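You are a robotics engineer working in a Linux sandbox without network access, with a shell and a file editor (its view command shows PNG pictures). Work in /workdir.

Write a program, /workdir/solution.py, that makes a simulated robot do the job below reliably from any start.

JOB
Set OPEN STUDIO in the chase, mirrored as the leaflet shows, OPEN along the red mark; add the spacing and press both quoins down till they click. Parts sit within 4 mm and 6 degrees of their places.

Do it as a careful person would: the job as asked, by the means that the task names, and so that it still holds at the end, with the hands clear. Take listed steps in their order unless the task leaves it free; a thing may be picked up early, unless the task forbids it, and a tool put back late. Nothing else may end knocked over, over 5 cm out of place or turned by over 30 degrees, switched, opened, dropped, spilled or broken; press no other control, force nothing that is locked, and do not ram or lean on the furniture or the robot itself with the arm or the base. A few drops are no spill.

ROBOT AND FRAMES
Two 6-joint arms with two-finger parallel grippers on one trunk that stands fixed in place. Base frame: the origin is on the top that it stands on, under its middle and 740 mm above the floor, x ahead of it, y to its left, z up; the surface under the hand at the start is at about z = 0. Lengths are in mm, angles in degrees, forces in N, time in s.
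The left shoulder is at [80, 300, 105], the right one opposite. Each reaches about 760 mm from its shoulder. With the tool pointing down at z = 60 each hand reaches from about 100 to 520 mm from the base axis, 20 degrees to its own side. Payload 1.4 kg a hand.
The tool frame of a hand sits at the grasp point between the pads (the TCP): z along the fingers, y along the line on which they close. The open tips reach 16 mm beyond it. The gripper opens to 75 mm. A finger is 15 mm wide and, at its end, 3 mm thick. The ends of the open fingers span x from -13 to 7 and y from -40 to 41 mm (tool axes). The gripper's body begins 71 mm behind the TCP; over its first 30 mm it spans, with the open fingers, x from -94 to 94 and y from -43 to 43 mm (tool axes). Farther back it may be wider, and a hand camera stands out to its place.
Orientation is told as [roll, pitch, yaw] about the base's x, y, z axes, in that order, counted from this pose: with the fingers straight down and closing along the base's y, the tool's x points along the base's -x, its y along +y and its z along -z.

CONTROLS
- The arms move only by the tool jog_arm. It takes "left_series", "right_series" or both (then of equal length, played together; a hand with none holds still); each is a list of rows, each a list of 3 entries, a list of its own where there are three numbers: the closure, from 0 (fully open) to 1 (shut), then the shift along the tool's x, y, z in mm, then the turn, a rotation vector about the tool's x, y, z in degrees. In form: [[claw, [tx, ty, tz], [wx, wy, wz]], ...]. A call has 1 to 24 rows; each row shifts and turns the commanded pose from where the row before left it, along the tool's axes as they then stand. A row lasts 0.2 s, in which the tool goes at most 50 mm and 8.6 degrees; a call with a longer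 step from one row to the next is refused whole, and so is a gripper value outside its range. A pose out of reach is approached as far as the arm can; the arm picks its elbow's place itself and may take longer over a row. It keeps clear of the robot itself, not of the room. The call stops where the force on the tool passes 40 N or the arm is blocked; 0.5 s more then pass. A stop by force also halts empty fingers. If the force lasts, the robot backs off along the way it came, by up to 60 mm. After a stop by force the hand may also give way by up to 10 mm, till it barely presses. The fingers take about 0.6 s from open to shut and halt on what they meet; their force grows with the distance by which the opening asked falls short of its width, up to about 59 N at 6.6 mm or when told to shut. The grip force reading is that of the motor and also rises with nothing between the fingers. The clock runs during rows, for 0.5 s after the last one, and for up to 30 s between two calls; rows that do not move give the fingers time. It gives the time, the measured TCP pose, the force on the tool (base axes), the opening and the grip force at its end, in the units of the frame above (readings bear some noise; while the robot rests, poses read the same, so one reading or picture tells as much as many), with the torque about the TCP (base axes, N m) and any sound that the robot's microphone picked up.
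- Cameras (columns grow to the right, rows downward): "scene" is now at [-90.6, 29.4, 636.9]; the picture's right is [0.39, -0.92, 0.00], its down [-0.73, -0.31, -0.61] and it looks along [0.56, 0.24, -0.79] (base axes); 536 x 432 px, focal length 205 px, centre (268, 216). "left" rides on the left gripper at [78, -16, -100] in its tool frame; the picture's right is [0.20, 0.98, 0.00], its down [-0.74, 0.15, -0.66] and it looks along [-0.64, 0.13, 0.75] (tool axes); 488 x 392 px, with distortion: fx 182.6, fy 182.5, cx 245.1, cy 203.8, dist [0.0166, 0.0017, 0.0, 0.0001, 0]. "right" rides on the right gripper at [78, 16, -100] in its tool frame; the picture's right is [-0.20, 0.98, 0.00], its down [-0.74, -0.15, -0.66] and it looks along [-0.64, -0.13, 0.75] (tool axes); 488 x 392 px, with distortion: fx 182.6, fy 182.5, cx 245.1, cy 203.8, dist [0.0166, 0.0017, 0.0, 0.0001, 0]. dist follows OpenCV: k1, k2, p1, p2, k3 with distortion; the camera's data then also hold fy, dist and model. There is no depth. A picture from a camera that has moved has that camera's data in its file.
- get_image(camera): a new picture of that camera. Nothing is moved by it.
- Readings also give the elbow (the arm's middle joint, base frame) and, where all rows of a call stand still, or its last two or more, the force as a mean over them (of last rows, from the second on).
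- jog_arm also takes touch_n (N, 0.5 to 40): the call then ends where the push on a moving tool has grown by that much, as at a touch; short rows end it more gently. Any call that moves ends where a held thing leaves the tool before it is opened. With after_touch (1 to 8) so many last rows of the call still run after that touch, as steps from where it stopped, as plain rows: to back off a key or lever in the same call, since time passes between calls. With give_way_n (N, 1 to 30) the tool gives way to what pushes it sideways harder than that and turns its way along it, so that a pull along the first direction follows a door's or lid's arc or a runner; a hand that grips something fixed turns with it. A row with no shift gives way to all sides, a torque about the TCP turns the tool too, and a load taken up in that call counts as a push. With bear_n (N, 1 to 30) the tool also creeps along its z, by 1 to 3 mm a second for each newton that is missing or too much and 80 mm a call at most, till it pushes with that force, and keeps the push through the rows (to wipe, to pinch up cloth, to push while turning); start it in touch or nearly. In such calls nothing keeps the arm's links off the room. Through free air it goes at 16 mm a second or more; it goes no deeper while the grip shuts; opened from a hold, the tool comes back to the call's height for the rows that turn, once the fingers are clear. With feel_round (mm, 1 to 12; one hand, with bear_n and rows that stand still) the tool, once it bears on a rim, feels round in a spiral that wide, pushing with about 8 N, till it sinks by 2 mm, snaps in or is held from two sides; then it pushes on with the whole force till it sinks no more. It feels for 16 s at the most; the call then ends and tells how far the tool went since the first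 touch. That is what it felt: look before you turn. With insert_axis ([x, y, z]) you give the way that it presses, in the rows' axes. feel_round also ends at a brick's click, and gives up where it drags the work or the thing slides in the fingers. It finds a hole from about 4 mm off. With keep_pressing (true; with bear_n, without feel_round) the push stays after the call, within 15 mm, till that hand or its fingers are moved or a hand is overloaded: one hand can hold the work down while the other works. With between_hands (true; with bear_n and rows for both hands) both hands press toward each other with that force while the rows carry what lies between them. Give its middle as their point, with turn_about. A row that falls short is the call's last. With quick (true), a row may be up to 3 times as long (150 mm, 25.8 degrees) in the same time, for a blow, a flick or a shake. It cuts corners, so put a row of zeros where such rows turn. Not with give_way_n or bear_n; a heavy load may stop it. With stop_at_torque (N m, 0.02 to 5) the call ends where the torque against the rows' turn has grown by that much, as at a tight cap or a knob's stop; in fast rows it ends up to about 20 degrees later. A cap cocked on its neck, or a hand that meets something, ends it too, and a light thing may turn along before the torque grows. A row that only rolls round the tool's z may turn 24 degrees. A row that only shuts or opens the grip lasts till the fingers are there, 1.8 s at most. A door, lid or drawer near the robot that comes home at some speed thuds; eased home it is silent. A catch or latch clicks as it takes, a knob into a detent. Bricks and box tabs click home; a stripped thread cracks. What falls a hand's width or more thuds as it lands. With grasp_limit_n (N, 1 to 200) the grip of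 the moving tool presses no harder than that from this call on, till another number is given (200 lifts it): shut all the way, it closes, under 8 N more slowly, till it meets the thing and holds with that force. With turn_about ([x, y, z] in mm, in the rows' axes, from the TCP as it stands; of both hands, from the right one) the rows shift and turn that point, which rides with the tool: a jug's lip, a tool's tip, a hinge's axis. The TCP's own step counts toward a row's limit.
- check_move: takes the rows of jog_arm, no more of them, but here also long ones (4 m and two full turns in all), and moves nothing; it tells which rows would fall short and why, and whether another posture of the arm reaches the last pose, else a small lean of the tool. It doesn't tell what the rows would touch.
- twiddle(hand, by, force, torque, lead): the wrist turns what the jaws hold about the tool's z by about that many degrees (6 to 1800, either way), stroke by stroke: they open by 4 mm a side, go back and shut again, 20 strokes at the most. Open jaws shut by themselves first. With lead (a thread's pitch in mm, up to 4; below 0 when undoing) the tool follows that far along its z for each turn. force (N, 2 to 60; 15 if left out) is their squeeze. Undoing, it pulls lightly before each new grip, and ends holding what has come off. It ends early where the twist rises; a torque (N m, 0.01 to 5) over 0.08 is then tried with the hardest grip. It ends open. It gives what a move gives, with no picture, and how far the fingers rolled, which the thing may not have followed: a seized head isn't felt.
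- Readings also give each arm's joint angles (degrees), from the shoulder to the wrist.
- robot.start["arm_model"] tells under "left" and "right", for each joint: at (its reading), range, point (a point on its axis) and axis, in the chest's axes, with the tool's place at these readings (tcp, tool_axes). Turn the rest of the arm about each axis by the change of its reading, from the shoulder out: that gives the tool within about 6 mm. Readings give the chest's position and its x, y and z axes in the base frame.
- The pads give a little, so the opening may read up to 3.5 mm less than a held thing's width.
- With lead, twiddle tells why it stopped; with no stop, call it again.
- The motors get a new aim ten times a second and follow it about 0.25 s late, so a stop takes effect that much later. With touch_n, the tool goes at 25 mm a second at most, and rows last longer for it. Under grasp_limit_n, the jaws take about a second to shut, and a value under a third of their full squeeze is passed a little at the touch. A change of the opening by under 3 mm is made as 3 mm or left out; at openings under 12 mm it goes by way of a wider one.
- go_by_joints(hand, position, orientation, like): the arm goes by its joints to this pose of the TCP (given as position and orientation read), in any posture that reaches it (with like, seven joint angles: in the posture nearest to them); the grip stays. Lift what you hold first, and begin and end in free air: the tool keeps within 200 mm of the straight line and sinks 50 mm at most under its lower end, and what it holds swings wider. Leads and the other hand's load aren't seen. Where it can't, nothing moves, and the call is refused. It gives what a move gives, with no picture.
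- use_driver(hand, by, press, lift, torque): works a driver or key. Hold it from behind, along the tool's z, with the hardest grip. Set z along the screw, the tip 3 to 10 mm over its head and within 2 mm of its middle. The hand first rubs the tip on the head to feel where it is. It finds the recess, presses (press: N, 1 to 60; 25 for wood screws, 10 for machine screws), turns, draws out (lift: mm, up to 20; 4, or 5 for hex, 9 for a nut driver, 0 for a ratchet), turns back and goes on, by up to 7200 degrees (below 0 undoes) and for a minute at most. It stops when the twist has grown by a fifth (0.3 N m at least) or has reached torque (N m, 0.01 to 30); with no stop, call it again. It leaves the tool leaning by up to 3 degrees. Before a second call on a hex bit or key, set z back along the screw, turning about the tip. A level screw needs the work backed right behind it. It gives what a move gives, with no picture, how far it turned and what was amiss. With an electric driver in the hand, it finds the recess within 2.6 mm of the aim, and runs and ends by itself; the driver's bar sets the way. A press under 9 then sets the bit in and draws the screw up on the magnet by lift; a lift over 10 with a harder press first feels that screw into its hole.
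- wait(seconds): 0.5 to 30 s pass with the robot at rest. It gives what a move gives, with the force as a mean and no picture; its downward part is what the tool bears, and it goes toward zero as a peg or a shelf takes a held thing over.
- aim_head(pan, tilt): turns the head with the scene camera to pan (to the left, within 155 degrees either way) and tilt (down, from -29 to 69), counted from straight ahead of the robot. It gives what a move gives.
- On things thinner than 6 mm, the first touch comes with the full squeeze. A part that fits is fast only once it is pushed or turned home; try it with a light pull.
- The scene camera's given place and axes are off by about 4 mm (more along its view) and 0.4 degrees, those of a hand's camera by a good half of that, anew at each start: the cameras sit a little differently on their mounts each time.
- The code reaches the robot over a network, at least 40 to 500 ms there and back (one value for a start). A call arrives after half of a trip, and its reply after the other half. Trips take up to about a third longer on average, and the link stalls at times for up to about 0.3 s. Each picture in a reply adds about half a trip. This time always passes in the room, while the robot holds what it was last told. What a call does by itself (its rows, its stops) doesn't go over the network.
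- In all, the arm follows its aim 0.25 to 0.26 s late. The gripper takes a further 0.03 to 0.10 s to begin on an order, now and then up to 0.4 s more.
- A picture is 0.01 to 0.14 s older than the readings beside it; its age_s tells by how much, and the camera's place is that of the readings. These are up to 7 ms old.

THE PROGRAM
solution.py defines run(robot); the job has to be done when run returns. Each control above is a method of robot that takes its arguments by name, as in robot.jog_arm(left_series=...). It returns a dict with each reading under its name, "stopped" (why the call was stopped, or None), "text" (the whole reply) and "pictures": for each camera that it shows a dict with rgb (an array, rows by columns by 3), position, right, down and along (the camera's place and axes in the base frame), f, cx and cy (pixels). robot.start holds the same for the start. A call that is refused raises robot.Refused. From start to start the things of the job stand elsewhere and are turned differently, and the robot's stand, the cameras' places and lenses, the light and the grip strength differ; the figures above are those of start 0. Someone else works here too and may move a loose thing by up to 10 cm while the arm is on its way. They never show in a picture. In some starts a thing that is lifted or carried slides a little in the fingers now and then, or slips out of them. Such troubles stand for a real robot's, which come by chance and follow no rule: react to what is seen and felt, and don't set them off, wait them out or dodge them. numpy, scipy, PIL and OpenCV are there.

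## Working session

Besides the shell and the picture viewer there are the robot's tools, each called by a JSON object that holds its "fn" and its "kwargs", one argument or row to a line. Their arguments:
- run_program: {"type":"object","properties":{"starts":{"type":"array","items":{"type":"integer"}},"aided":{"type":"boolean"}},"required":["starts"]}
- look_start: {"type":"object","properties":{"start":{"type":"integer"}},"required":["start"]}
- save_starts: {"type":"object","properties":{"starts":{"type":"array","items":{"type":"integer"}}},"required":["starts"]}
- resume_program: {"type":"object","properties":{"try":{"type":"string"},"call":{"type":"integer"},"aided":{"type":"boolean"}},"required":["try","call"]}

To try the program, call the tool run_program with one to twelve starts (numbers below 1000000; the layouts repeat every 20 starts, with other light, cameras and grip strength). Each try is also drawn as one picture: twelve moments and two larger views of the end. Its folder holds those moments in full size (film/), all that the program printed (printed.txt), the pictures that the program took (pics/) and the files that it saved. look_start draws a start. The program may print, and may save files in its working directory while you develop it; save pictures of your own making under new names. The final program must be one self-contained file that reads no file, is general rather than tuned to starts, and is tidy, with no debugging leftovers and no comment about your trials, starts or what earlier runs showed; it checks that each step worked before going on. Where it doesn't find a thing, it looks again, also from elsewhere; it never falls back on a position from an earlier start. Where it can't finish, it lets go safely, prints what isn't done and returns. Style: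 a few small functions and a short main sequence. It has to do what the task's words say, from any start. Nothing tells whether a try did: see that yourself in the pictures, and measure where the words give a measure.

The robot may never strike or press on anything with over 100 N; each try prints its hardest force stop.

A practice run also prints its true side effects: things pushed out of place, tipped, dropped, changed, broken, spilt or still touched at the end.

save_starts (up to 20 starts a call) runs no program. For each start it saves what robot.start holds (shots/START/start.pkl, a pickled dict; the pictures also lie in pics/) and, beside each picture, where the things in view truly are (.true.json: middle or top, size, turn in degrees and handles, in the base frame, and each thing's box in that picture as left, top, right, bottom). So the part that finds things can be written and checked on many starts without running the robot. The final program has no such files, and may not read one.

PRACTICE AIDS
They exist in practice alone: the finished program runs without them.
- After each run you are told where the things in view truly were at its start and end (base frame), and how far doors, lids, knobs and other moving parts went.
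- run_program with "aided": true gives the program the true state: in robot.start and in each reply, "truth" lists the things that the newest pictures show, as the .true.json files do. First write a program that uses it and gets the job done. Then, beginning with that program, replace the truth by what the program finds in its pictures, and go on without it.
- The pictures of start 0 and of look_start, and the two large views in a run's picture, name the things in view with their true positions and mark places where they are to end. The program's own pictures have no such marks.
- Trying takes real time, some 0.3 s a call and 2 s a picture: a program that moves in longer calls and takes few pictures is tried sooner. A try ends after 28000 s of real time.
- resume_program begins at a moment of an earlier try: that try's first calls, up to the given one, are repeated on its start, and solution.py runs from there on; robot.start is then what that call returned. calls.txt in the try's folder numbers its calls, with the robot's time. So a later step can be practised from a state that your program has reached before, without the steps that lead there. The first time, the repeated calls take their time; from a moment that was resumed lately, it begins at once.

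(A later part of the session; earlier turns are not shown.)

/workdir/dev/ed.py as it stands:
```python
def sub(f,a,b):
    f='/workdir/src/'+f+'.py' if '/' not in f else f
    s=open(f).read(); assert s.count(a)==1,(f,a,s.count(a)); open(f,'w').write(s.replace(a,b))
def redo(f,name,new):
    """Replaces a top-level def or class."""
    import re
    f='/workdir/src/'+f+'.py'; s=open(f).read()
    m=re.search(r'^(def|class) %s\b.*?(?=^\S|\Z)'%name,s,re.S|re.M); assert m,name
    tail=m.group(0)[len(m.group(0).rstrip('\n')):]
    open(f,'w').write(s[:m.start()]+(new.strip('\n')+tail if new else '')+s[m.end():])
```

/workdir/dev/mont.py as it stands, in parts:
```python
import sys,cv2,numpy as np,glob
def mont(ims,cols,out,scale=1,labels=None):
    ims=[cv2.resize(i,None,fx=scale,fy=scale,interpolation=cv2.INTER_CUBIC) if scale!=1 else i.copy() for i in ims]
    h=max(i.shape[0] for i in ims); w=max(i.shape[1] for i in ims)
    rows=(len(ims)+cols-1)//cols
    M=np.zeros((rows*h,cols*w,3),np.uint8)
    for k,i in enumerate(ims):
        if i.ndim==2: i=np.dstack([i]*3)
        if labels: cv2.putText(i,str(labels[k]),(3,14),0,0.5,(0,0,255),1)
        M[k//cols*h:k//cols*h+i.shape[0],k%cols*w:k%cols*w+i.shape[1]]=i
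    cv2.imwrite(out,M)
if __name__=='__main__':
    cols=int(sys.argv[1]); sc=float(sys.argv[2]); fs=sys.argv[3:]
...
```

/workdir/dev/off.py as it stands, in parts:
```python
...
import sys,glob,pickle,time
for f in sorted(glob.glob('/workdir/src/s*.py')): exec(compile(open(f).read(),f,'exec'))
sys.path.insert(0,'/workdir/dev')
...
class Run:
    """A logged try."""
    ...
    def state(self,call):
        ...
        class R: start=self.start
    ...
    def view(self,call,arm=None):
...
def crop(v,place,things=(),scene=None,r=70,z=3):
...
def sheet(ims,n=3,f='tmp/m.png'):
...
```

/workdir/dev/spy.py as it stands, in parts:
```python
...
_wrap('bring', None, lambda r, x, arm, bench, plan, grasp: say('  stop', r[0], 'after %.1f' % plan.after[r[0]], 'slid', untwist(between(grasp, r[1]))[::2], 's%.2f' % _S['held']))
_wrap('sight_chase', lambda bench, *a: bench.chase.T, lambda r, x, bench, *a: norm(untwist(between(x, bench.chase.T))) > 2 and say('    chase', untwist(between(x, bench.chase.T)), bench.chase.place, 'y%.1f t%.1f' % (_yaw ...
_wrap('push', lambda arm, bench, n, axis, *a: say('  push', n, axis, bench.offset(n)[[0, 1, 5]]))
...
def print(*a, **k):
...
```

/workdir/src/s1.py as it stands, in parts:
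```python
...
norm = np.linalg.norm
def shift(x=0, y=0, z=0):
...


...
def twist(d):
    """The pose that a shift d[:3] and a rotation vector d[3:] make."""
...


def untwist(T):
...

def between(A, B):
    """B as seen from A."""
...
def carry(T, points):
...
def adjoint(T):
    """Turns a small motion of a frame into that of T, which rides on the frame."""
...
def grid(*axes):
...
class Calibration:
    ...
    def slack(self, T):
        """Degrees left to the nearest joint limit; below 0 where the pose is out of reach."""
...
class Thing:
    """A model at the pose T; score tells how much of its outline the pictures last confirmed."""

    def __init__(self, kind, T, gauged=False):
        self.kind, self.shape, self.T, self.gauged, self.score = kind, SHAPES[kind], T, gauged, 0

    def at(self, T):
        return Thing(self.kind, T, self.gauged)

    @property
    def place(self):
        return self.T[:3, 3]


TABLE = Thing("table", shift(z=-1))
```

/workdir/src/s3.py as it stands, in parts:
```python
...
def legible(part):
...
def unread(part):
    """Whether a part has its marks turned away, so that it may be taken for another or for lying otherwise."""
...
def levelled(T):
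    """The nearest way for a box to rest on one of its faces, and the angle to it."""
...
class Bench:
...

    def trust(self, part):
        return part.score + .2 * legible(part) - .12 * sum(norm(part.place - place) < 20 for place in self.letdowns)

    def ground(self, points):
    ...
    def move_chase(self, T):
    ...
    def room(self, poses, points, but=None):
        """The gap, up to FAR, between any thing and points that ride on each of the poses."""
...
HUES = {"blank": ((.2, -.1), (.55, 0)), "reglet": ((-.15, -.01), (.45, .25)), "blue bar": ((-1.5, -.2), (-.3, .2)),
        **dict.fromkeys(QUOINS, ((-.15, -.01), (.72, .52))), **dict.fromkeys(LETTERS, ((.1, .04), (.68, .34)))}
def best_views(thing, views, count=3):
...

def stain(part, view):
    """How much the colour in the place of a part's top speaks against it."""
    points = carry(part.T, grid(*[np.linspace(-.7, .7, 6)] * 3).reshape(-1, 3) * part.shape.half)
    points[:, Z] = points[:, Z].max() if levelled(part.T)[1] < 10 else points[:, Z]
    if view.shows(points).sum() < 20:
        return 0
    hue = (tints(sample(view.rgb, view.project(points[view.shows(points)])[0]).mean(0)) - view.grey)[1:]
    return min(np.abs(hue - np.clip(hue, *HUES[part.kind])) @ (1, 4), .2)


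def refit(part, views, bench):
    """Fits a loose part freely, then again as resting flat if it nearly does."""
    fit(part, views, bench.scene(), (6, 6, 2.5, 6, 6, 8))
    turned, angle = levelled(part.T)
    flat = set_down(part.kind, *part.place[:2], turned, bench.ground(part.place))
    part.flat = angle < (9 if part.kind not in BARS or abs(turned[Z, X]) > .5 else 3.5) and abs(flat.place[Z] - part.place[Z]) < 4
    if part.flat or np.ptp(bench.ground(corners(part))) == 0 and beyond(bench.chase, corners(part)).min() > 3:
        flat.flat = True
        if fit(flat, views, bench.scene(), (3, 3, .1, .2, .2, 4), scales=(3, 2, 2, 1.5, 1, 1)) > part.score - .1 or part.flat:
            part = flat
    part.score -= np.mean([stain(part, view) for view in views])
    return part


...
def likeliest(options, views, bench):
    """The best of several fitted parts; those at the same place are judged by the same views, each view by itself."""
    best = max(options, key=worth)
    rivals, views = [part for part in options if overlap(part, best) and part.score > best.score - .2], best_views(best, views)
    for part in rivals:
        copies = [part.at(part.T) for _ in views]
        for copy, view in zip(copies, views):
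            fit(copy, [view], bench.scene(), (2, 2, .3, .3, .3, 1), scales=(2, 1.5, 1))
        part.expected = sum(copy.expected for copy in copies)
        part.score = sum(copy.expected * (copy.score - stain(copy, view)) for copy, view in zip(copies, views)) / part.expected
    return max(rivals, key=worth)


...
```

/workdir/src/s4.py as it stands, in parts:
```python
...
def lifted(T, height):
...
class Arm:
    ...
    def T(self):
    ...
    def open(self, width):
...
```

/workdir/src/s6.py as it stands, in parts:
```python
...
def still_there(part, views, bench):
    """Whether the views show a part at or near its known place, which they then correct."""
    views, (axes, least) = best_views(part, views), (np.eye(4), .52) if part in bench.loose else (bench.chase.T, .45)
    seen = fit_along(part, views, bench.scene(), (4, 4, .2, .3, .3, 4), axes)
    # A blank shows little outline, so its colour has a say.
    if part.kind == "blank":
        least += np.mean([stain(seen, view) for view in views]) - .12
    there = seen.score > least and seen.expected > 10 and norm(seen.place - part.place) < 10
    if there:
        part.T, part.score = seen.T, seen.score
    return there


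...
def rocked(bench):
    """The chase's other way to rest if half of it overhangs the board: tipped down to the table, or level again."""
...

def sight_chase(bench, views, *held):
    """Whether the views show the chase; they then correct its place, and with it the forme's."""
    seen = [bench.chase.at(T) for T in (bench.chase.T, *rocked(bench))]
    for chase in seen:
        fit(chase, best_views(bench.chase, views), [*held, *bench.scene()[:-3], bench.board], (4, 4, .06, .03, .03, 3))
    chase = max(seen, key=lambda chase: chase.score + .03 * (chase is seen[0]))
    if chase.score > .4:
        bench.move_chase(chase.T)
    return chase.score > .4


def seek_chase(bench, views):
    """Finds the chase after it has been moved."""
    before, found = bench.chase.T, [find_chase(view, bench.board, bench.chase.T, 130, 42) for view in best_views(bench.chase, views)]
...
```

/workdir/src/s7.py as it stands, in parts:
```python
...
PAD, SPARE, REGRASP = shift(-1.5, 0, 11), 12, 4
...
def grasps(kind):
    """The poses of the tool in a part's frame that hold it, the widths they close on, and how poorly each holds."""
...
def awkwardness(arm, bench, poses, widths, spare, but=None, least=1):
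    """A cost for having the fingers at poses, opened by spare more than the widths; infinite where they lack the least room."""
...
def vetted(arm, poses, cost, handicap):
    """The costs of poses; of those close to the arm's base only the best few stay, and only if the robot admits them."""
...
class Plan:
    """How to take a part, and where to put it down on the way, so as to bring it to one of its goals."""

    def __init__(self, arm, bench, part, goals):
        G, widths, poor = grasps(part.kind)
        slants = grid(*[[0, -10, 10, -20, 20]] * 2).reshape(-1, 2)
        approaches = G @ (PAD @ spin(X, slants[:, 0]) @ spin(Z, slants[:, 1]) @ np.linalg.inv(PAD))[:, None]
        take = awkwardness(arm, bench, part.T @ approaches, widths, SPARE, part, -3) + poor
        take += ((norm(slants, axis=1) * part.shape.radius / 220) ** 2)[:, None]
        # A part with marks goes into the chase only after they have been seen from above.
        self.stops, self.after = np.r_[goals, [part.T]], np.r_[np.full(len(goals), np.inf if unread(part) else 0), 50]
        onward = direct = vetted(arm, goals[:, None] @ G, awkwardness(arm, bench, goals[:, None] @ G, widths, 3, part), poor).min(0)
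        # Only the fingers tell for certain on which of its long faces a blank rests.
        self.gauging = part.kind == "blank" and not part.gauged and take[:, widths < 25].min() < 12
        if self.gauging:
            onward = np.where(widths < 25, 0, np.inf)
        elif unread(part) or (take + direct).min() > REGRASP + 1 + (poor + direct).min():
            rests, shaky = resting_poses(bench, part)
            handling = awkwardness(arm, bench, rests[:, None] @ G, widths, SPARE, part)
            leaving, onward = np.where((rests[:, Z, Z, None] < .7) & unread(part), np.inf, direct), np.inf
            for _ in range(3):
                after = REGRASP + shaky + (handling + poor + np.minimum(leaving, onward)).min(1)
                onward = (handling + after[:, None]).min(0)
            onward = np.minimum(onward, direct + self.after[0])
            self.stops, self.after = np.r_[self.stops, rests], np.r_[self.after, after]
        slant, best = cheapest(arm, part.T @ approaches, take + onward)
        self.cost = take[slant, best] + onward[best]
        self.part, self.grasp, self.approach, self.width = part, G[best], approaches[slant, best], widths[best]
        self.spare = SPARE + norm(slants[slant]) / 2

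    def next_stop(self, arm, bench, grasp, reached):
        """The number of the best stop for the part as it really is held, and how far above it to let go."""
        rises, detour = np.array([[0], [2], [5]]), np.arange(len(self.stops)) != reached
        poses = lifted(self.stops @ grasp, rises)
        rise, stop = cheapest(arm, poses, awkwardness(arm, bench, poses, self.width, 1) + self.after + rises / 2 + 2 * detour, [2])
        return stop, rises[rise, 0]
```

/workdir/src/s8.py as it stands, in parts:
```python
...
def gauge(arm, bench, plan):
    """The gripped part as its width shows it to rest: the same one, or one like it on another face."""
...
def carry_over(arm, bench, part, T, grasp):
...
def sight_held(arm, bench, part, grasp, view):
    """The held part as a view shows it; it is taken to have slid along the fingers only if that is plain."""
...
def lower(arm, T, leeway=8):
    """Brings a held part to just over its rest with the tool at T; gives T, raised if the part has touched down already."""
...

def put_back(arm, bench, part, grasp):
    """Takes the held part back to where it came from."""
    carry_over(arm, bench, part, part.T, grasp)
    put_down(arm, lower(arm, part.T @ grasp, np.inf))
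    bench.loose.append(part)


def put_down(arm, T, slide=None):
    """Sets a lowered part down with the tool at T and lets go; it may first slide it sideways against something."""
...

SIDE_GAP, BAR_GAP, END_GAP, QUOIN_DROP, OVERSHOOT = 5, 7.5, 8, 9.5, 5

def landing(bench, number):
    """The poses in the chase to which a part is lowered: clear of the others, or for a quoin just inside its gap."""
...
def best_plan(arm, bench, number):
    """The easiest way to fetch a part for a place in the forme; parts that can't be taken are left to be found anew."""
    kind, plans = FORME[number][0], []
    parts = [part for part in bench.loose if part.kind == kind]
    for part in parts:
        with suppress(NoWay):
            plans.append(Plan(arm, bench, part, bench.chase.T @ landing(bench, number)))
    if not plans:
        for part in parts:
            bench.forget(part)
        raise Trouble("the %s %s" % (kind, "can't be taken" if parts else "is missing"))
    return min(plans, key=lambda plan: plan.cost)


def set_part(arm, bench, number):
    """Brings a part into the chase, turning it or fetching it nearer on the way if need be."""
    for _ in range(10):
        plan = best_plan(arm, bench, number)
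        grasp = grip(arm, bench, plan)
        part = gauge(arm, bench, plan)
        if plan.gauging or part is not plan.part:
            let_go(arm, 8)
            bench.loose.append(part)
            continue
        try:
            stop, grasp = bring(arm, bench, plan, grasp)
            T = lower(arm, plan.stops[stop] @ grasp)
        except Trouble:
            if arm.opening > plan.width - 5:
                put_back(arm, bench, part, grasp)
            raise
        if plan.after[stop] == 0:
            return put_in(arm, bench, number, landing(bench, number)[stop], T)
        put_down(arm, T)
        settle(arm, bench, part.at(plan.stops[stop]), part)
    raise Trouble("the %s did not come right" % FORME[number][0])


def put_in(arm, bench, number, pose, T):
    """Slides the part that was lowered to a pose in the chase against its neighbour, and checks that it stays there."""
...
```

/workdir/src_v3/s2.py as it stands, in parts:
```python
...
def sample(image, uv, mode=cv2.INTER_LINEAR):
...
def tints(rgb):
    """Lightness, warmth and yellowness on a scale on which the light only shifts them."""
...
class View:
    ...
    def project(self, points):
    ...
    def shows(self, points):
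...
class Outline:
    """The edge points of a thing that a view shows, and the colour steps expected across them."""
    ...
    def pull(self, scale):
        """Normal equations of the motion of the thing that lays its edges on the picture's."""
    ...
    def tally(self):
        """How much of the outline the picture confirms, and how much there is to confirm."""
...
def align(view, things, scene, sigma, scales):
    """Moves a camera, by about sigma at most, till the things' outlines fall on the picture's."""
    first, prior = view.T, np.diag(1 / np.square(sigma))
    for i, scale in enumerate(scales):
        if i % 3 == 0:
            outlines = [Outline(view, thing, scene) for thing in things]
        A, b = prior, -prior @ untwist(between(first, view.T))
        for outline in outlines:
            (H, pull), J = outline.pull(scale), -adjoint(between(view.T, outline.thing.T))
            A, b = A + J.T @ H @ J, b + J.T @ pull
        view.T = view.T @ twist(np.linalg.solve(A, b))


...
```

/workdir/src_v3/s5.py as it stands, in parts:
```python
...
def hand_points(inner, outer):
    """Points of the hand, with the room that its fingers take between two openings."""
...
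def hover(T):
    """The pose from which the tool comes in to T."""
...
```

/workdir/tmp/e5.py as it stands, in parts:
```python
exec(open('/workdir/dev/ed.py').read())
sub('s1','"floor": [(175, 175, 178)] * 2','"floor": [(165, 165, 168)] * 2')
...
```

View /workdir/tmp/m.png

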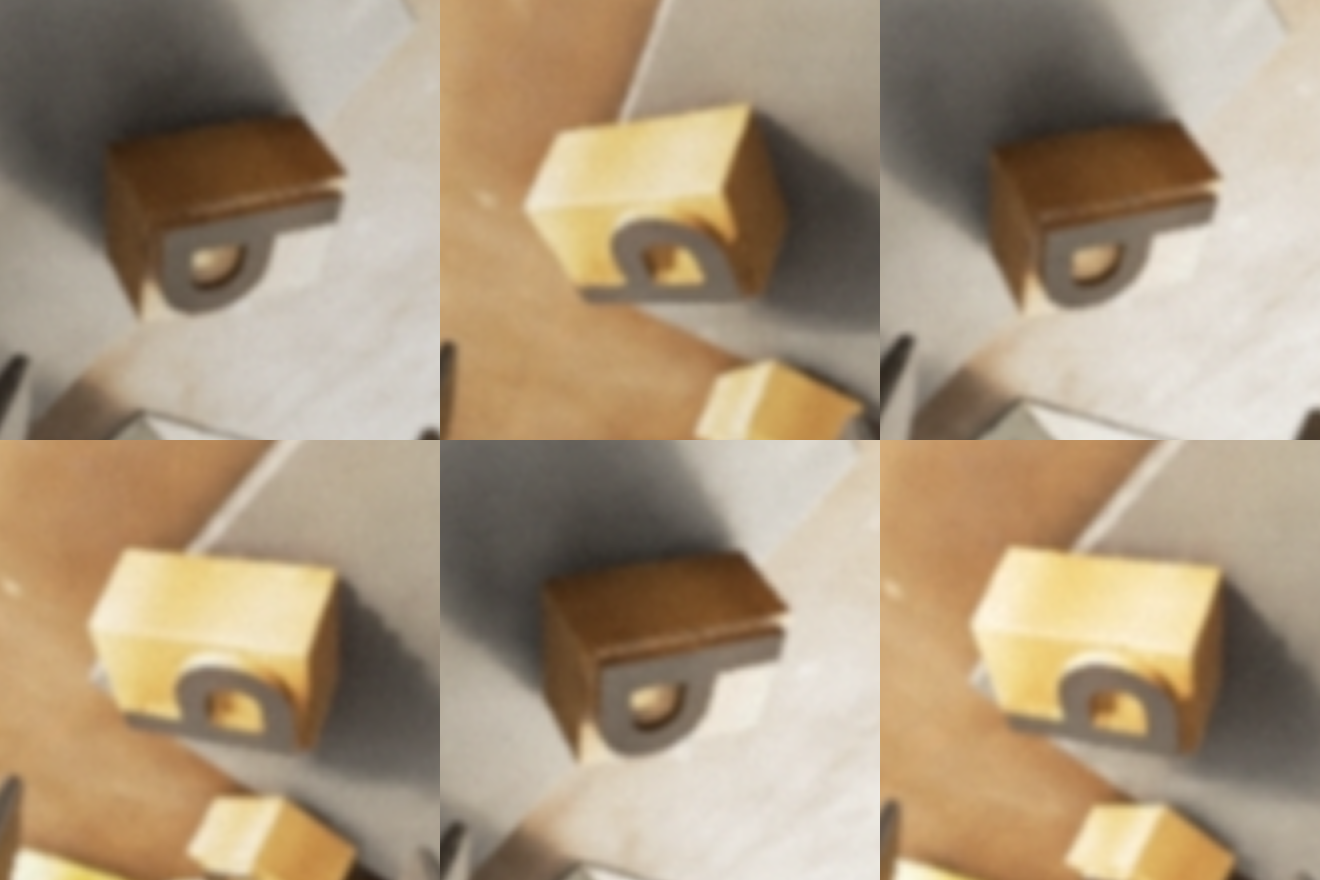

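```bash
cd /workdir && rm -rf src_v4 && cp -r src src_v4 && cat dev/ed.py && cat tmp/d2.py | head -50 && cat > tmp/c5.py <<'E'
exec(open('/workdir/dev/off.py').read())
r=Run('023_start13'); arm,bench=r.state(726)
class R:
    Refused=Exception
    def check_move(self,**k): return {}
arm.robot=R()
part=[p for p in bench.loose if p.kind=='blank'][0]; part.gauged=True
plan=Plan(arm,bench,part,bench.chase.T@landing(bench,5)); print(plan.cost,carry(plan.grasp,PAD[:3,3]),untwist(between(plan.grasp,plan.approach)))
v=r.view(741,arm); arm.q=v.q; bench.loose.remove(part)
held=sight_held(arm,bench,part,plan.grasp,v); g=between(held.T,arm.T); print(untwist(between(plan.grasp,g)),held.score,carry(g,PAD[:3,3]))
for rise in (0,2,5):
    P=lifted(plan.stops@g,rise); print(bench.room(P,hand_points(42,43)),arm.calibration.slack(P),arm.calibration.slack(hover(P)))
sheet([crop(v,held.place,[held],r=50,z=6),crop(v,held.place,[],r=50,z=6)],2)
E
python tmp/c5.py
```

```text
def sub(f,a,b):
    f='/workdir/src/'+f+'.py' if '/' not in f else f
    s=open(f).read(); assert s.count(a)==1,(f,a,s.count(a)); open(f,'w').write(s.replace(a,b))
def redo(f,name,new):
    """Replaces a top-level def or class."""
    import re
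    f='/workdir/src/'+f+'.py'; s=open(f).read()
    m=re.search(r'^(def|class) %s\b.*?(?=^\S|\Z)'%name,s,re.S|re.M); assert m,name
    tail=m.group(0)[len(m.group(0).rstrip('\n')):]
    open(f,'w').write(s[:m.start()]+(new.strip('\n')+tail if new else '')+s[m.end():])
exec(open('/workdir/dev/off.py').read())
def job(s):
    arm,b0,ov,views,T=pickle.load(open(f'tmp/cal{s}.pkl','rb')); t0=time.time()
    bench=Bench(Replay(s)); bench.chase=chase=Thing("chase",b0.chase.T); bench.board=board=Thing("board",b0.board.T)
    bench.leaflet=leaf=find_leaflet(ov,board); bench.heap=find_heaps(ov)
    fit(leaf,[ov]+views,[board,TABLE],(20,20,3,3,.1,4),scales=(12,12,8,8,6,4,3,2,2))
    for v in views: v.hide_hand(v.T@np.linalg.inv(arm.mount),75); v.hide(leaf)
    P=find_parts(views,bench)
    G=shift(361,177,4.5)@spin(Z,-135)@np.linalg.inv(board.T); o=''; used=[]; good=[]
    for t in T:
        if kind(t)=='chase': continue
        p=min(P,key=lambda p:norm(carry(G,p.place)-t['centre'])); e=carry(G,p.place)-t['centre']
        if norm(e)>20: o+=' MISS:%s%s t%d'%(kind(t),t['centre'],t['tilt']); continue
        used.append(p); tl=min(tilt(p.T),180-tilt(p.T)) if p.shape.mask is None else tilt(p.T); tt=min(t['tilt'],180-t['tilt']) if p.shape.mask is None else t['tilt']
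        if kind(t)!=p.kind or norm(e)>5 or abs(tl-tt)>8: o+=' %s as %s:%d e%s t%d/%d;'%(kind(t),p.kind,p.score*100,e.round().astype(int),tilt(p.T),t['tilt'])
        else: good.append(p.score)
    o+=''.join(' FALSE:%s:%d%s'%(p.kind,p.score*100,p.place.round().astype(int)) for p in P if p not in used)
    print(s,'%.0fs'%(time.time()-t0),'good',len(good),'min %.2f'%min(good),o,flush=True)
    pickle.dump(P,open(f'tmp/parts{s}.pkl','wb'))
if __name__=='__main__':
    with Pool(2) as p: p.map(job,[int(a) for a in sys.argv[1:]] or NEW,1)
9.466200025515228 [-6.  0. -5.] [ -0.   -1.7   0.1 -10.    0.9  10. ]
[ 2.6 -0.   0.   0.   0.  -0.1] 0.43672600513687637 [-8.5  0.  -5.4]
[-240.4 -240.5    4.2   -1.     8.5 -253.7 -253.7 -253.7 -253.7 -253.7 -253.7 -253.7 -253.7 -253.7 -253.7 -253.7 -253.7 -253.7 -253.7 -253.7 -253.7 -253.7 -253.7  -24.2  -24.2  -24.2  -24.2
  -24.2  -24.2  -24.2  -31.8  -24.2  -24.2  -24.2  -24.2  -24.2  -24.2  -24.2  -24.2  -24.2  -24.2  -24.   -24.   -24.   -24.   -24.   -24.   -24.   -24.   -24.   -24.   -24.   -24.   -24.
  -24.   -43.1  -31.9  -24.   -24.  -114.  -114.  -114.  -114.  -114.  -114.  -114.  -114.  -114.  -114.  -114.  -114.  -114.  -114.  -114.  -114.  -114.  -114.   -76.4  -76.4  -76.4  -76.4
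  -76.4  -76.4  -76.4  -76.4  -76.4  -76.4  -76.4  -76.4  -76.4  -76.4  -76.4  -76.4  -76.4  -76.4 -253.7 -253.7 -253.7 -253.7 -253.7 -253.7 -253.7 -253.7 -253.7 -253.7 -253.7 -253.7 -253.7
 -253.7 -253.7 -253.7 -253.7 -253.7  -24.2  -24.2  -24.2  -24.2  -24.2  -24.2  -24.2  -24.2  -24.2  -24.2  -24.2  -24.2  -24.2  -36.2  -78.8  -43.4  -24.2  -24.2  -24.   -24.   -24.   -78.6
  -64.4  -24.   -24.   -24.   -24.   -24.   -24.   -24.   -24.   -24.   -24.   -24.   -24.   -24.  -114.  -114.  -114.  -114.  -114.  -114.  -114.  -114.  -147.4 -145.3 -114.  -114.  -114.
 -114.  -114.  -114.  -114.  -114.   -76.4  -76.4  -76.4  -76.4  -76.4  -76.4  -76.4  -76.4  -76.4  -76.4  -76.4  -76.4  -76.4  -76.4  -76.4  -76.4  -76.4  -76.4] [-115.7  -86.3  -33.1   20.8   -8.4  -90.5  -92.1  -92.5  -91.5  -89.5  -86.7  -83.8 -107.9 -110.2 -111.9 -112.8 -113.  -112.4 -111.1 -109.   -82.2  -85.1  -88.   -58.6  -47.   -36.1  -25.1
  -13.8  -45.8  -75.9 -103.5  -95.7  -62.3   -6.5  -18.5  -29.7  -40.7  -51.7  -64.9  -71.3  -71.   -19.3  -30.4  -41.   -52.   -65.5  -71.5  -70.9  -58.   -46.5  -35.6  -24.5  -13.    -0.9
  -77.  -104.1  -93.6  -60.4  -34.7  -91.   -94.1  -96.9  -90.9 -101.8  -39.4  -35.3  -42.2  -52.   -67.   -71.8  -71.7  -71.5  -58.5  -47.2  -38.5  -34.3  -55.   -64.1  -66.6  -64.4  -62.2
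  -59.7  -56.4  -51.3  -40.2    4.2   -9.6  -48.5  -83.5  -18.2    1.6  -27.   -49.3  -56.9  -61.1 -123.4 -122.8 -122.7 -122.8 -123.4 -124.2 -116.5  -81.5  -85.8  -88.6  -90.2  -90.7  -90.
  -88.3  -85.3 -108.8 -118.1 -124.2  -72.3  -71.9  -71.2  -48.5   -6.   -18.6  -33.5  -45.8  -45.2  -32.9  -32.6  -33.6  -50.1  -71.8  -72.4  -72.7  -72.8  -72.6  -34.9  -51.4  -72.2  -72.7
  -72.9  -73.   -72.9  -72.5  -71.9  -71.1  -47.6  -31.8  -18.1  -33.9  -45.9  -44.7  -31.5  -16.8  -57.1  -60.6  -66.9  -59.9  -57.8  -89.5  -64.9  -78.8  -76.2  -75.3  -74.9  -74.7  -74.6
  -74.8  -75.7  -78.4  -64.9  -81.7  -68.   -68.8  -68.9  -68.5  -67.3  -65.2  -49.2  -31.8    4.7   11.8   -2.8   -9.5   -1.1   13.5    4.2  -38.   -53.3  -66.2] [-116.8  -87.5  -32.2    7.5  -12.2  -91.7  -93.6  -94.1  -92.9  -90.5  -87.4  -84.1 -108.  -110.8 -112.8 -113.9 -114.1 -113.4 -111.8 -109.4  -82.3  -85.6  -88.9  -74.4  -56.8  -43.   -30.7
  -18.5  -39.2  -84.5 -147.  -171.5   -1.8  -13.   -25.4  -37.6  -50.5  -69.4  -74.9  -74.9  -74.8  -24.3  -36.4  -49.   -65.8  -75.1  -75.1  -75.   -74.7  -58.5  -44.3  -32.   -19.7   -6.8
  -76.9 -149.4 -165.9  -57.7  -11.  -108.1 -106.2 -164.3 -102.3  -57.8  -33.   -37.8  -47.8  -61.7  -75.2  -75.2  -75.1  -75.   -74.8  -54.4  -42.7  -34.4  -36.7  -64.6  -72.5  -72.5  -72.2
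  -60.1  -57.2  -53.   -45.3  -22.3   -3.8  -23.9  -24.7  -17.5    4.   -38.9  -52.1  -58.   -61.7 -123.7 -123.2 -123.  -123.2 -123.7 -124.4 -117.4  -81.7  -86.5  -89.6  -91.4  -91.9  -91.2
  -89.2  -85.9 -108.6 -119.4 -124.4  -75.3  -75.1  -74.6  -53.5  -36.2  -14.5  -32.   -49.8  -46.7  -28.1  -25.1  -39.1  -59.3  -75.2  -75.6  -75.8  -75.8  -75.6  -39.5  -56.6  -75.4  -75.8
  -76.   -76.   -75.9  -75.6  -75.2  -74.6  -56.   -37.1  -22.1  -29.6  -48.2  -48.1  -29.5  -12.4  -63.2  -67.4  -72.4  -66.4  -64.4  -80.9  -63.5  -80.7  -78.8  -78.1  -77.7  -77.5  -77.5
  -77.6  -78.3  -80.3  -62.7  -86.5  -71.5  -72.1  -72.2  -71.8  -70.9  -69.3  -55.7  -38.2    3.8   10.4   -4.5   -9.6   -3.2   12.8    4.5  -43.3  -62.5  -70.1]
[-238.4 -238.5    4.9   -1.    10.5 -251.7 -251.7 -251.7 -251.7 -251.7 -251.7 -251.7 -251.7 -251.7 -251.7 -251.7 -251.7 -251.7 -251.7 -251.7 -251.7 -251.7 -251.7  -22.2  -22.2  -22.2  -22.2
  -22.2  -22.2  -22.2  -31.8  -22.2  -22.2  -22.2  -22.2  -22.2  -22.2  -22.2  -22.2  -22.2  -22.2  -22.   -22.   -22.   -22.   -22.   -22.   -22.   -22.   -22.   -22.   -22.   -22.   -22.
  -22.   -43.1  -31.9  -22.   -22.  -112.  -112.  -112.  -112.  -112.  -112.  -112.  -112.  -112.  -112.  -112.  -112.  -112.  -112.  -112.  -112.  -112.  -112.   -74.4  -74.4  -74.4  -74.4
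  -74.4  -74.4  -74.4  -74.4  -74.4  -74.4  -74.4  -74.4  -74.4  -74.4  -74.4  -74.4  -74.4  -74.4 -251.7 -251.7 -251.7 -251.7 -251.7 -251.7 -251.7 -251.7 -251.7 -251.7 -251.7 -251.7 -251.7
 -251.7 -251.7 -251.7 -251.7 -251.7  -22.2  -22.2  -22.2  -22.2  -22.2  -22.2  -22.2  -22.2  -22.2  -22.2  -22.2  -22.2  -22.2  -34.2  -76.8  -41.4  -22.2  -22.2  -22.   -22.   -22.   -76.6
  -62.4  -22.   -22.   -22.   -22.   -22.   -22.   -22.   -22.   -22.   -22.   -22.   -22.   -22.  -112.  -112.  -112.  -112.  -112.  -112.  -112.  -112.  -145.4 -143.3 -112.  -112.  -112.
 -112.  -112.  -112.  -112.  -112.   -74.4  -74.4  -74.4  -74.4  -74.4  -74.4  -74.4  -74.4  -74.4  -74.4  -74.4  -74.4  -74.4  -74.4  -74.4  -74.4  -74.4  -74.4] [-115.9  -86.1  -33.1   20.4   -8.4  -90.3  -91.9  -92.3  -91.3  -89.3  -86.5  -83.6 -108.  -110.4 -112.  -113.  -113.1 -112.5 -111.2 -109.2  -82.1  -85.   -87.8  -58.6  -47.1  -36.2  -25.3
  -14.1  -45.3  -75.7 -103.8  -95.9  -61.8   -6.8  -18.7  -29.9  -40.8  -51.8  -64.7  -71.5  -71.2  -19.6  -30.6  -41.2  -52.1  -65.4  -71.7  -71.2  -58.1  -46.6  -35.8  -24.8  -13.2   -0.9
  -76.8 -104.5  -93.7  -59.9  -34.3  -91.1  -94.2  -97.1  -91.  -101.8  -39.5  -35.3  -42.3  -52.   -66.3  -72.   -71.9  -71.7  -58.3  -47.2  -38.5  -34.4  -55.1  -64.1  -66.6  -64.4  -62.2
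  -59.7  -56.4  -51.3  -40.2    4.2   -9.6  -46.   -82.5  -17.5    1.7  -27.   -49.3  -56.9  -61.1 -123.5 -123.  -122.8 -123.  -123.6 -124.4 -115.6  -81.8  -86.   -88.8  -90.4  -90.8  -90.2
  -88.5  -85.5 -108.4 -117.  -124.4  -72.5  -72.1  -71.4  -48.6   -5.6  -18.2  -33.1  -45.4  -44.7  -32.4  -32.3  -33.8  -50.2  -72.   -72.6  -72.9  -73.   -72.8  -34.7  -51.6  -72.4  -72.9
  -73.1  -73.2  -73.1  -72.7  -72.1  -71.3  -47.8  -32.   -17.7  -33.4  -45.5  -44.2  -31.1  -16.5  -57.   -60.5  -66.9  -59.9  -57.7  -89.5  -64.8  -79.   -76.4  -75.5  -75.1  -74.9  -74.8
  -75.   -75.9  -78.6  -64.9  -81.6  -68.2  -69.   -69.1  -68.6  -67.5  -65.4  -49.2  -31.8    4.7   11.8   -2.    -8.6   -0.3   13.5    4.2  -38.   -53.3  -66.4] [-116.9  -87.3  -32.2    7.   -12.4  -91.5  -93.3  -93.8  -92.7  -90.3  -87.2  -83.9 -108.2 -110.9 -112.9 -114.1 -114.3 -113.6 -112.  -109.6  -82.1  -85.4  -88.7  -74.6  -57.   -43.2  -31.
  -18.8  -38.5  -84.2 -146.1 -171.2   -1.8  -13.3  -25.7  -37.9  -50.7  -69.3  -75.1  -75.1  -75.   -24.6  -36.6  -49.1  -65.8  -75.3  -75.3  -75.2  -74.9  -58.7  -44.5  -32.2  -20.    -7.1
  -76.4 -148.4 -165.4  -57.   -11.4 -108.1 -106.4 -164.4 -102.4  -57.9  -33.2  -37.9  -47.8  -61.6  -75.4  -75.4  -75.3  -75.2  -75.   -54.4  -42.8  -34.5  -36.8  -64.9  -72.7  -72.7  -72.4
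  -60.1  -57.2  -53.   -45.3  -22.3   -3.5  -23.4  -24.2  -17.2    4.   -38.9  -52.1  -58.   -61.7 -123.8 -123.4 -123.2 -123.4 -123.8 -124.6 -116.5  -81.9  -86.7  -89.8  -91.6  -92.1  -91.4
  -89.4  -86.1 -108.3 -118.1 -124.6  -75.5  -75.2  -74.8  -53.7  -36.4  -14.   -31.4  -49.   -45.9  -27.5  -25.3  -39.3  -59.5  -75.4  -75.8  -76.   -76.   -75.8  -39.7  -56.8  -75.6  -76.
  -76.1  -76.2  -76.1  -75.8  -75.4  -74.8  -56.1  -37.3  -22.3  -29.   -47.4  -47.3  -28.8  -11.9  -63.   -67.3  -72.3  -66.2  -64.2  -80.9  -63.5  -80.9  -79.   -78.2  -77.9  -77.7  -77.6
  -77.8  -78.5  -80.5  -62.7  -86.6  -71.7  -72.3  -72.4  -72.   -71.1  -69.5  -55.9  -38.2    3.8   10.5   -4.4   -9.5   -3.1   12.9    4.5  -43.4  -62.9  -70.3]
[-235.4 -235.5    5.4   -1.    13.5 -248.7 -248.7 -248.7 -248.7 -248.7 -248.7 -248.7 -248.7 -248.7 -248.7 -248.7 -248.7 -248.7 -248.7 -248.7 -248.7 -248.7 -248.7  -19.2  -19.2  -19.2  -19.2
  -19.2  -19.2  -19.2  -31.8  -19.2  -19.2  -19.2  -19.2  -19.2  -19.2  -19.2  -19.2  -19.2  -19.2  -19.   -19.   -19.   -19.   -19.   -19.   -19.   -19.   -19.   -19.   -19.   -19.   -19.
  -19.   -43.1  -31.9  -19.   -19.  -109.  -109.  -109.  -109.  -109.  -109.  -109.  -109.  -109.  -109.  -109.  -109.  -109.  -109.  -109.  -109.  -109.  -109.   -71.4  -71.4  -71.4  -71.4
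  -71.4  -71.4  -71.4  -71.4  -71.4  -71.4  -71.4  -71.4  -71.4  -71.4  -71.4  -71.4  -71.4  -71.4 -248.7 -248.7 -248.7 -248.7 -248.7 -248.7 -248.7 -248.7 -248.7 -248.7 -248.7 -248.7 -248.7
 -248.7 -248.7 -248.7 -248.7 -248.7  -19.2  -19.2  -19.2  -19.2  -19.2  -19.2  -19.2  -19.2  -19.2  -19.2  -19.2  -19.2  -19.2  -31.2  -73.8  -38.4  -19.2  -19.2  -19.   -19.   -19.   -73.6
  -59.4  -19.   -19.   -19.   -19.   -19.   -19.   -19.   -19.   -19.   -19.   -19.   -19.   -19.  -109.  -109.  -109.  -109.  -109.  -109.  -109.  -109.  -142.4 -140.3 -109.  -109.  -109.
 -109.  -109.  -109.  -109.  -109.   -71.4  -71.4  -71.4  -71.4  -71.4  -71.4  -71.4  -71.4  -71.4  -71.4  -71.4  -71.4  -71.4  -71.4  -71.4  -71.4  -71.4  -71.4] [-116.1  -85.8  -33.1   19.7   -8.4  -89.9  -91.5  -91.9  -90.9  -88.9  -86.3  -83.4 -108.2 -110.6 -112.3 -113.2 -113.4 -112.8 -111.4 -109.4  -81.8  -84.7  -87.5  -58.7  -47.3  -36.5  -25.6
  -14.5  -44.6  -75.3 -104.4  -96.1  -61.2   -7.3  -19.1  -30.2  -41.1  -51.9  -64.6  -71.9  -71.5  -19.9  -30.9  -41.4  -52.3  -65.2  -72.1  -71.5  -58.1  -46.8  -36.   -25.1  -13.6   -1.2
  -76.4 -105.1  -93.9  -59.3  -33.6  -91.1  -94.5  -97.5  -91.2 -101.8  -39.6  -35.5  -42.3  -51.9  -65.5  -72.3  -72.2  -72.   -58.1  -47.2  -38.6  -34.5  -55.1  -64.1  -66.6  -64.4  -62.2
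  -59.7  -56.4  -51.3  -40.2    4.2   -9.5  -41.8  -80.4  -17.6    1.8  -27.   -49.3  -56.9  -61.1 -123.8 -123.3 -123.1 -123.3 -123.8 -124.7 -114.6  -82.2  -86.3  -89.1  -90.6  -91.1  -90.4
  -88.7  -85.8 -107.9 -115.8 -124.6  -72.8  -72.4  -71.8  -48.8   -5.2  -17.6  -32.4  -44.6  -44.   -31.7  -31.8  -34.1  -50.4  -72.3  -72.9  -73.2  -73.2  -73.1  -34.4  -51.7  -72.7  -73.2
  -73.4  -73.5  -73.3  -73.   -72.4  -71.7  -48.   -32.2  -17.1  -32.7  -44.7  -43.4  -30.4  -15.9  -56.8  -60.3  -66.9  -59.9  -57.5  -89.4  -64.8  -79.3  -76.7  -75.7  -75.3  -75.1  -75.1
  -75.2  -76.2  -79.   -64.8  -81.5  -68.5  -69.3  -69.4  -68.9  -67.8  -65.8  -49.2  -31.8    4.7   11.8   -0.7   -7.1    0.9   13.5    4.2  -38.   -53.3  -66.7] [-117.1  -87.   -32.2    6.4  -12.7  -91.1  -93.   -93.4  -92.3  -90.   -86.9  -83.6 -108.4 -111.2 -113.2 -114.3 -114.5 -113.8 -112.2 -109.8  -81.8  -85.1  -88.4  -74.9  -57.2  -43.5  -31.3
  -19.3  -37.4  -83.6 -144.4 -170.8   -1.8  -13.8  -26.1  -38.2  -50.9  -69.3  -75.4  -75.5  -75.3  -25.   -37.   -49.4  -65.9  -75.6  -75.6  -75.5  -75.2  -58.9  -44.8  -32.6  -20.4   -7.7
  -75.5 -146.9 -164.6  -55.7  -11.9 -108.1 -106.8 -164.5 -102.5  -58.   -33.4  -38.   -47.9  -61.5  -75.8  -75.7  -75.6  -75.5  -75.3  -54.5  -43.   -34.7  -37.   -65.4  -73.1  -73.   -72.7
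  -60.1  -57.2  -53.   -45.3  -22.3   -3.1  -22.7  -23.6  -16.7    4.   -38.9  -52.1  -58.   -61.7 -124.1 -123.6 -123.4 -123.6 -124.1 -124.9 -115.3  -82.4  -87.   -90.   -91.8  -92.3  -91.6
  -89.7  -86.4 -107.8 -116.7 -124.8  -75.8  -75.5  -75.1  -53.9  -36.8  -13.3  -30.3  -47.8  -44.7  -26.5  -25.8  -39.6  -59.7  -75.8  -76.1  -76.2  -76.2  -76.1  -40.   -57.   -75.9  -76.3
  -76.4  -76.4  -76.3  -76.1  -75.7  -75.1  -56.4  -37.6  -22.8  -28.   -46.2  -46.   -27.8  -11.2  -62.8  -67.   -72.1  -66.   -64.   -81.   -63.6  -81.2  -79.3  -78.5  -78.1  -78.   -77.9
  -78.   -78.8  -80.9  -62.8  -86.7  -72.   -72.6  -72.6  -72.3  -71.4  -69.8  -56.4  -38.2    3.8   10.7   -4.2   -9.4   -3.    13.1    4.5  -43.4  -63.6  -70.7]
```

View /workdir/tmp/m.png

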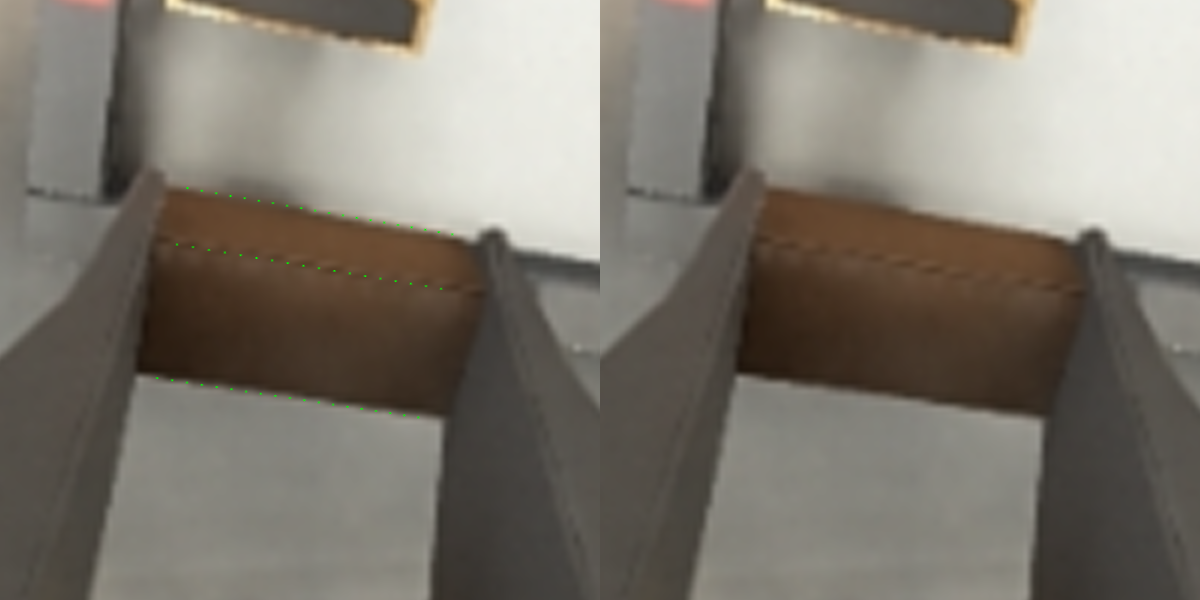

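```bash
cd /workdir && cat > tmp/e1.py <<'E'
exec(open('/workdir/dev/ed.py').read())
# joint fit
redo('s2','fit','''
def joint_pull(outlines, frame, scale):
    """Normal equations of the motion of a frame on which the outlined things ride."""
    A, b = np.zeros((6, 6)), np.zeros(6)
    for outline in outlines:
        (H, pull), J = outline.pull(scale), adjoint(between(frame, outline.thing.T))
        A, b = A + J.T @ H @ J, b + J.T @ pull
    return A, b


def fit(thing, views, scene, sigma, axes=np.eye(4), scales=(4, 3, 3, 2, 2, 1.5, 1, 1, 1), riders=()):
    """Moves a thing and its riders onto their edges, by about sigma (along and about the axes) at most; gives its score."""
    first, turn, bodies = thing.T, np.kron(np.eye(2), between(axes, thing.T)[:3, :3]), [thing, *riders]
    prior = turn.T @ np.diag(1 / np.square(sigma)) @ turn
    for i, scale in enumerate(scales):
        if i % 3 == 0:
            outlines = [Outline(view, body, scene) for body in bodies for view in views]
        thing.known, pull = joint_pull(outlines, thing.T, scale)
        motion = twist(np.linalg.solve(thing.known + prior, pull - prior @ untwist(between(first, thing.T))))
        for body in bodies[::-1]:
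            body.T = thing.T @ motion @ between(thing.T, body.T)
    confirmed, thing.expected = sum((outline.tally() for outline in outlines[:len(views)]), np.array([0, 2.]))
    thing.score = confirmed / thing.expected
    return thing.score
''')
sub('s2','''        A, b = prior, -prior @ untwist(between(first, view.T))
        for outline in outlines:
            (H, pull), J = outline.pull(scale), -adjoint(between(view.T, outline.thing.T))
            A, b = A + J.T @ H @ J, b + J.T @ pull
        view.T = view.T @ twist(np.linalg.solve(A, b))
''','''        known, pull = joint_pull(outlines, view.T, scale)
        view.T = view.T @ twist(-np.linalg.solve(known + prior, pull + prior @ untwist(between(first, view.T))))
''')
redo('s6','sight_chase','''
def sight_chase(bench, views, *held):
    """Whether the views show the chase; they then correct its place. Where a held part hides some of it, the set parts help."""
    seen = [bench.chase.at(T) for T in (bench.chase.T, *rocked(bench))]
    for chase in seen:
        forme = [part.at(chase.T @ between(bench.chase.T, part.T)) for part in bench.forme.values()]
        fit(chase, best_views(bench.chase, views), [*held, *bench.loose, *forme, chase, bench.board], (4, 4, .06, .03, .03, 3),
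            riders=forme if held else ())
    chase = max(seen, key=lambda chase: chase.score + .03 * (chase is seen[0]))
    if chase.score > .4:
        bench.move_chase(chase.T)
    return chase.score > .4
''')
# stops follow the chase
sub('s7','''    """How to take a part, and where to put it down on the way, so as to bring it to one of its goals."""

    def __init__(self, arm, bench, part, goals):
        G, widths, poor = grasps(part.kind)
''','''    """How to take a part, and where to put it down on the way, so as to bring it to one of its landings in the chase."""

    def __init__(self, arm, bench, part, landings):
        self.chase, self.landings, self.rests = bench.chase, landings, part.T[None]
        G, widths, poor = grasps(part.kind)
''')
sub('s7','''        take += ((norm(slants, axis=1) * part.shape.radius / 220) ** 2)[:, None]
''','''        take += ((norm(slants, axis=1) * part.shape.radius / 220) ** 2)[:, None] * (1 + 5 * bench.doubts(part))
''')
sub('s7','''        self.stops, self.after = np.r_[goals, [part.T]], np.r_[np.full(len(goals), np.inf if unread(part) else 0), 50]
        onward = direct = vetted(arm, goals[:, None] @ G, awkwardness(arm, bench, goals[:, None] @ G, widths, 3, part), poor).min(0)
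''','''        self.after, goals = np.r_[np.full(len(landings), np.inf if unread(part) else 0), 50], self.stops[:-1, None] @ G
        onward = direct = vetted(arm, goals, awkwardness(arm, bench, goals, widths, 3, part, -1.5), poor).min(0)
''')
sub('s7','self.stops, self.after = np.r_[self.stops, rests], np.r_[self.after, after]','self.rests, self.after = np.r_[self.rests, rests], np.r_[self.after, after]')
sub('s7','''    def next_stop(self''','''    @property
    def stops(self):
        """The poses to which the part may be brought; `after` holds the cost of going on from each."""
        return np.r_[self.chase.T @ self.landings, self.rests]

    def next_stop(self''')
sub('s7','awkwardness(arm, bench, poses, self.width, 1) +','awkwardness(arm, bench, poses, self.width, 1, least=-2) +')
sub('s8','Plan(arm, bench, part, bench.chase.T @ landing(bench, number))','Plan(arm, bench, part, landing(bench, number))')
sub('s8','put_in(arm, bench, number, landing(bench, number)[stop], T)','put_in(arm, bench, number, plan.landings[stop], T)')
sub('s3','''    def trust(self, part):
        return part.score + .2 * legible(part) - .12 * sum(norm(part.place - place) < 20 for place in self.letdowns)
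''','''    def doubts(self, part):
        return sum(norm(part.place - place) < 20 for place in self.letdowns)

    def trust(self, part):
        return part.score + .2 * legible(part) - .12 * self.doubts(part)
''')
# put back where the hand took it
redo('s8','put_back','''
def put_back(arm, bench, part, T):
    """Takes the held part back to where the tool, at T, took it."""
    carry_over(arm, bench, part, part.T, between(part.T, T))
    put_down(arm, lower(arm, T, np.inf))
    bench.loose.append(part)
    bench.letdowns.append(part.place)
''')
sub('s8','        part = gauge(arm, bench, plan)\n','        part, origin = gauge(arm, bench, plan), arm.T\n')
sub('s8','put_back(arm, bench, part, grasp)\n            raise','put_back(arm, bench, part, origin)\n            raise')
sub('s8','= 5, 7.5, 8, 9.5, 5','= 5, 7.5, 9, 9.5, 5')
# glare
sub('s3','''def stain(part, view):
    """How much the colour in the place of a part's top speaks against it."""
    points = carry(part.T, grid(*[np.linspace(-.7, .7, 6)] * 3).reshape(-1, 3) * part.shape.half)
    points[:, Z] = points[:, Z].max() if levelled(part.T)[1] < 10 else points[:, Z]
    if view.shows(points).sum() < 20:
        return 0
    hue = (tints(sample(view.rgb, view.project(points[view.shows(points)])[0]).mean(0)) - view.grey)[1:]
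    return min(np.abs(hue - np.clip(hue, *HUES[part.kind])) @ (1, 4), .2)
''','''def stain(part, views):
    """How much the colour in the place of a part's top speaks against it; the kindest view counts, as glare may bleach the others."""
    points = carry(part.T, grid(*[np.linspace(-.7, .7, 6)] * 3).reshape(-1, 3) * part.shape.half)
    points[:, Z] = points[:, Z].max() if levelled(part.T)[1] < 10 else points[:, Z]
    hues = [(tints(sample(view.rgb, view.project(points[view.shows(points)])[0]).mean(0)) - view.grey)[1:]
            for view in views if view.shows(points).sum() >= 20]
    return min([min(np.abs(hue - np.clip(hue, *HUES[part.kind])) @ (1, 4), .2) for hue in hues], default=0)
''')
sub('s3','part.score -= np.mean([stain(part, view) for view in views])','part.score -= stain(part, views)')
sub('s3','''sum(copy.expected * (copy.score - stain(copy, view)) for copy, view in zip(copies, views)) / part.expected''','''sum(copy.expected * copy.score for copy in copies) / part.expected - stain(part, views)''')
sub('s6','np.mean([stain(seen, view) for view in views])','stain(seen, views)')
s=open('src/s8.py').read().rstrip('\n')+'\n'; open('src/s8.py','w').write(s)
E
python tmp/e1.py && dev/mk.sh dev/spy.py && cat > tmp/c2.py <<'E'
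exec(open('/workdir/dev/off.py').read())
for name,calls in (('023_start11',(898,1051)),('023_start23',(1048,1155))):
    r=Run(name)
    for c in calls:
        c=max(k for k in r.by if k<=c)
        arm,bench=r.state(c); v=r.view(c,arm); before=bench.chase.T.copy(); t=time.time()
        print(sight_chase(bench,[v],Thing('O',v.tool@shift(0,0,12))),name,c,untwist(between(before,bench.chase.T)),'%.1fs'%(time.time()-t))
E
python tmp/c2.py; (git -C /workdir status >/dev/null 2>&1); python tmp/d2.py 2>&1 | cut -c1-330
```

```text
True 023_start11 898 [ 3.9 -0.  -0.3 -0.  -0.   0.5] 0.2s
True 023_start11 1051 [0.8 0.1 0.  0.  0.  0.2] 0.2s
True 023_start23 1048 [ 2.8 -0.4 -0.2 -0.  -0.  -0.9] 0.2s
True 023_start23 1155 [ 0.2  0.7 -0.  -0.  -0.   0.1] 0.2s
2 50s good 15 min 0.59  D as N:70 e[-1  2  2] t89/90; FALSE:blank:56[701 315   9]
0 84s good 14 min 0.66  P as E:84 e[ 3  1 -2] t179/90; MISS:short quoin[107.0, 79.0, 17.0] t90
3 55s good 14 min 0.59  U as E:72 e[ 2  3 -3] t179/90; FALSE:short quoin:87[101 186   8]
6 37s good 14 min 0.70  blank as blank:85 e[ 2  2 -1] t0/90; FALSE:short quoin:73[110 152  13]
5 83s good 15 min 0.65  FALSE:short quoin:61[118 161  12] FALSE:blank:51[666 347   9]
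9 32s good 15 min 0.76  FALSE:short quoin:78[115 170   8]
8 81s good 13 min 0.76  E as D:68 e[-2  2  2] t90/90; MISS:long quoin[149.0, 77.0, 20.0] t0 FALSE:short quoin:70[137 172   8] FALSE:reglet:63[134  62  18]
14 31s good 15 min 0.75  FALSE:short quoin:76[112 144   8]
10 81s good 16 min 0.67 
19 33s good 15 min 0.72  FALSE:short quoin:82[161 153  17]
```

```bash
cd /workdir && sed -i "s#glob.glob('/workdir/src/s\*.py')#glob.glob('/workdir/%s/s*.py'%os.environ.get('SRC','src'))#" dev/off.py && SRC=src_v4 python tmp/d2.py 0 8 2 5 2>&1 | cut -c1-330
```

```text
0 91s good 14 min 0.66  P as E:84 e[ 3  1 -2] t179/90; MISS:short quoin[107.0, 79.0, 17.0] t90
8 92s good 13 min 0.75  E as D:68 e[-2  2  2] t90/90; MISS:long quoin[149.0, 77.0, 20.0] t0 FALSE:short quoin:65[137 172   8] FALSE:reglet:59[134  62  18]
2 71s good 15 min 0.59  D as N:70 e[-1  2  2] t89/90; FALSE:blank:56[701 315   9]
5 117s good 15 min 0.64  FALSE:short quoin:58[118 161  12] FALSE:blank:51[666 347   9]
```

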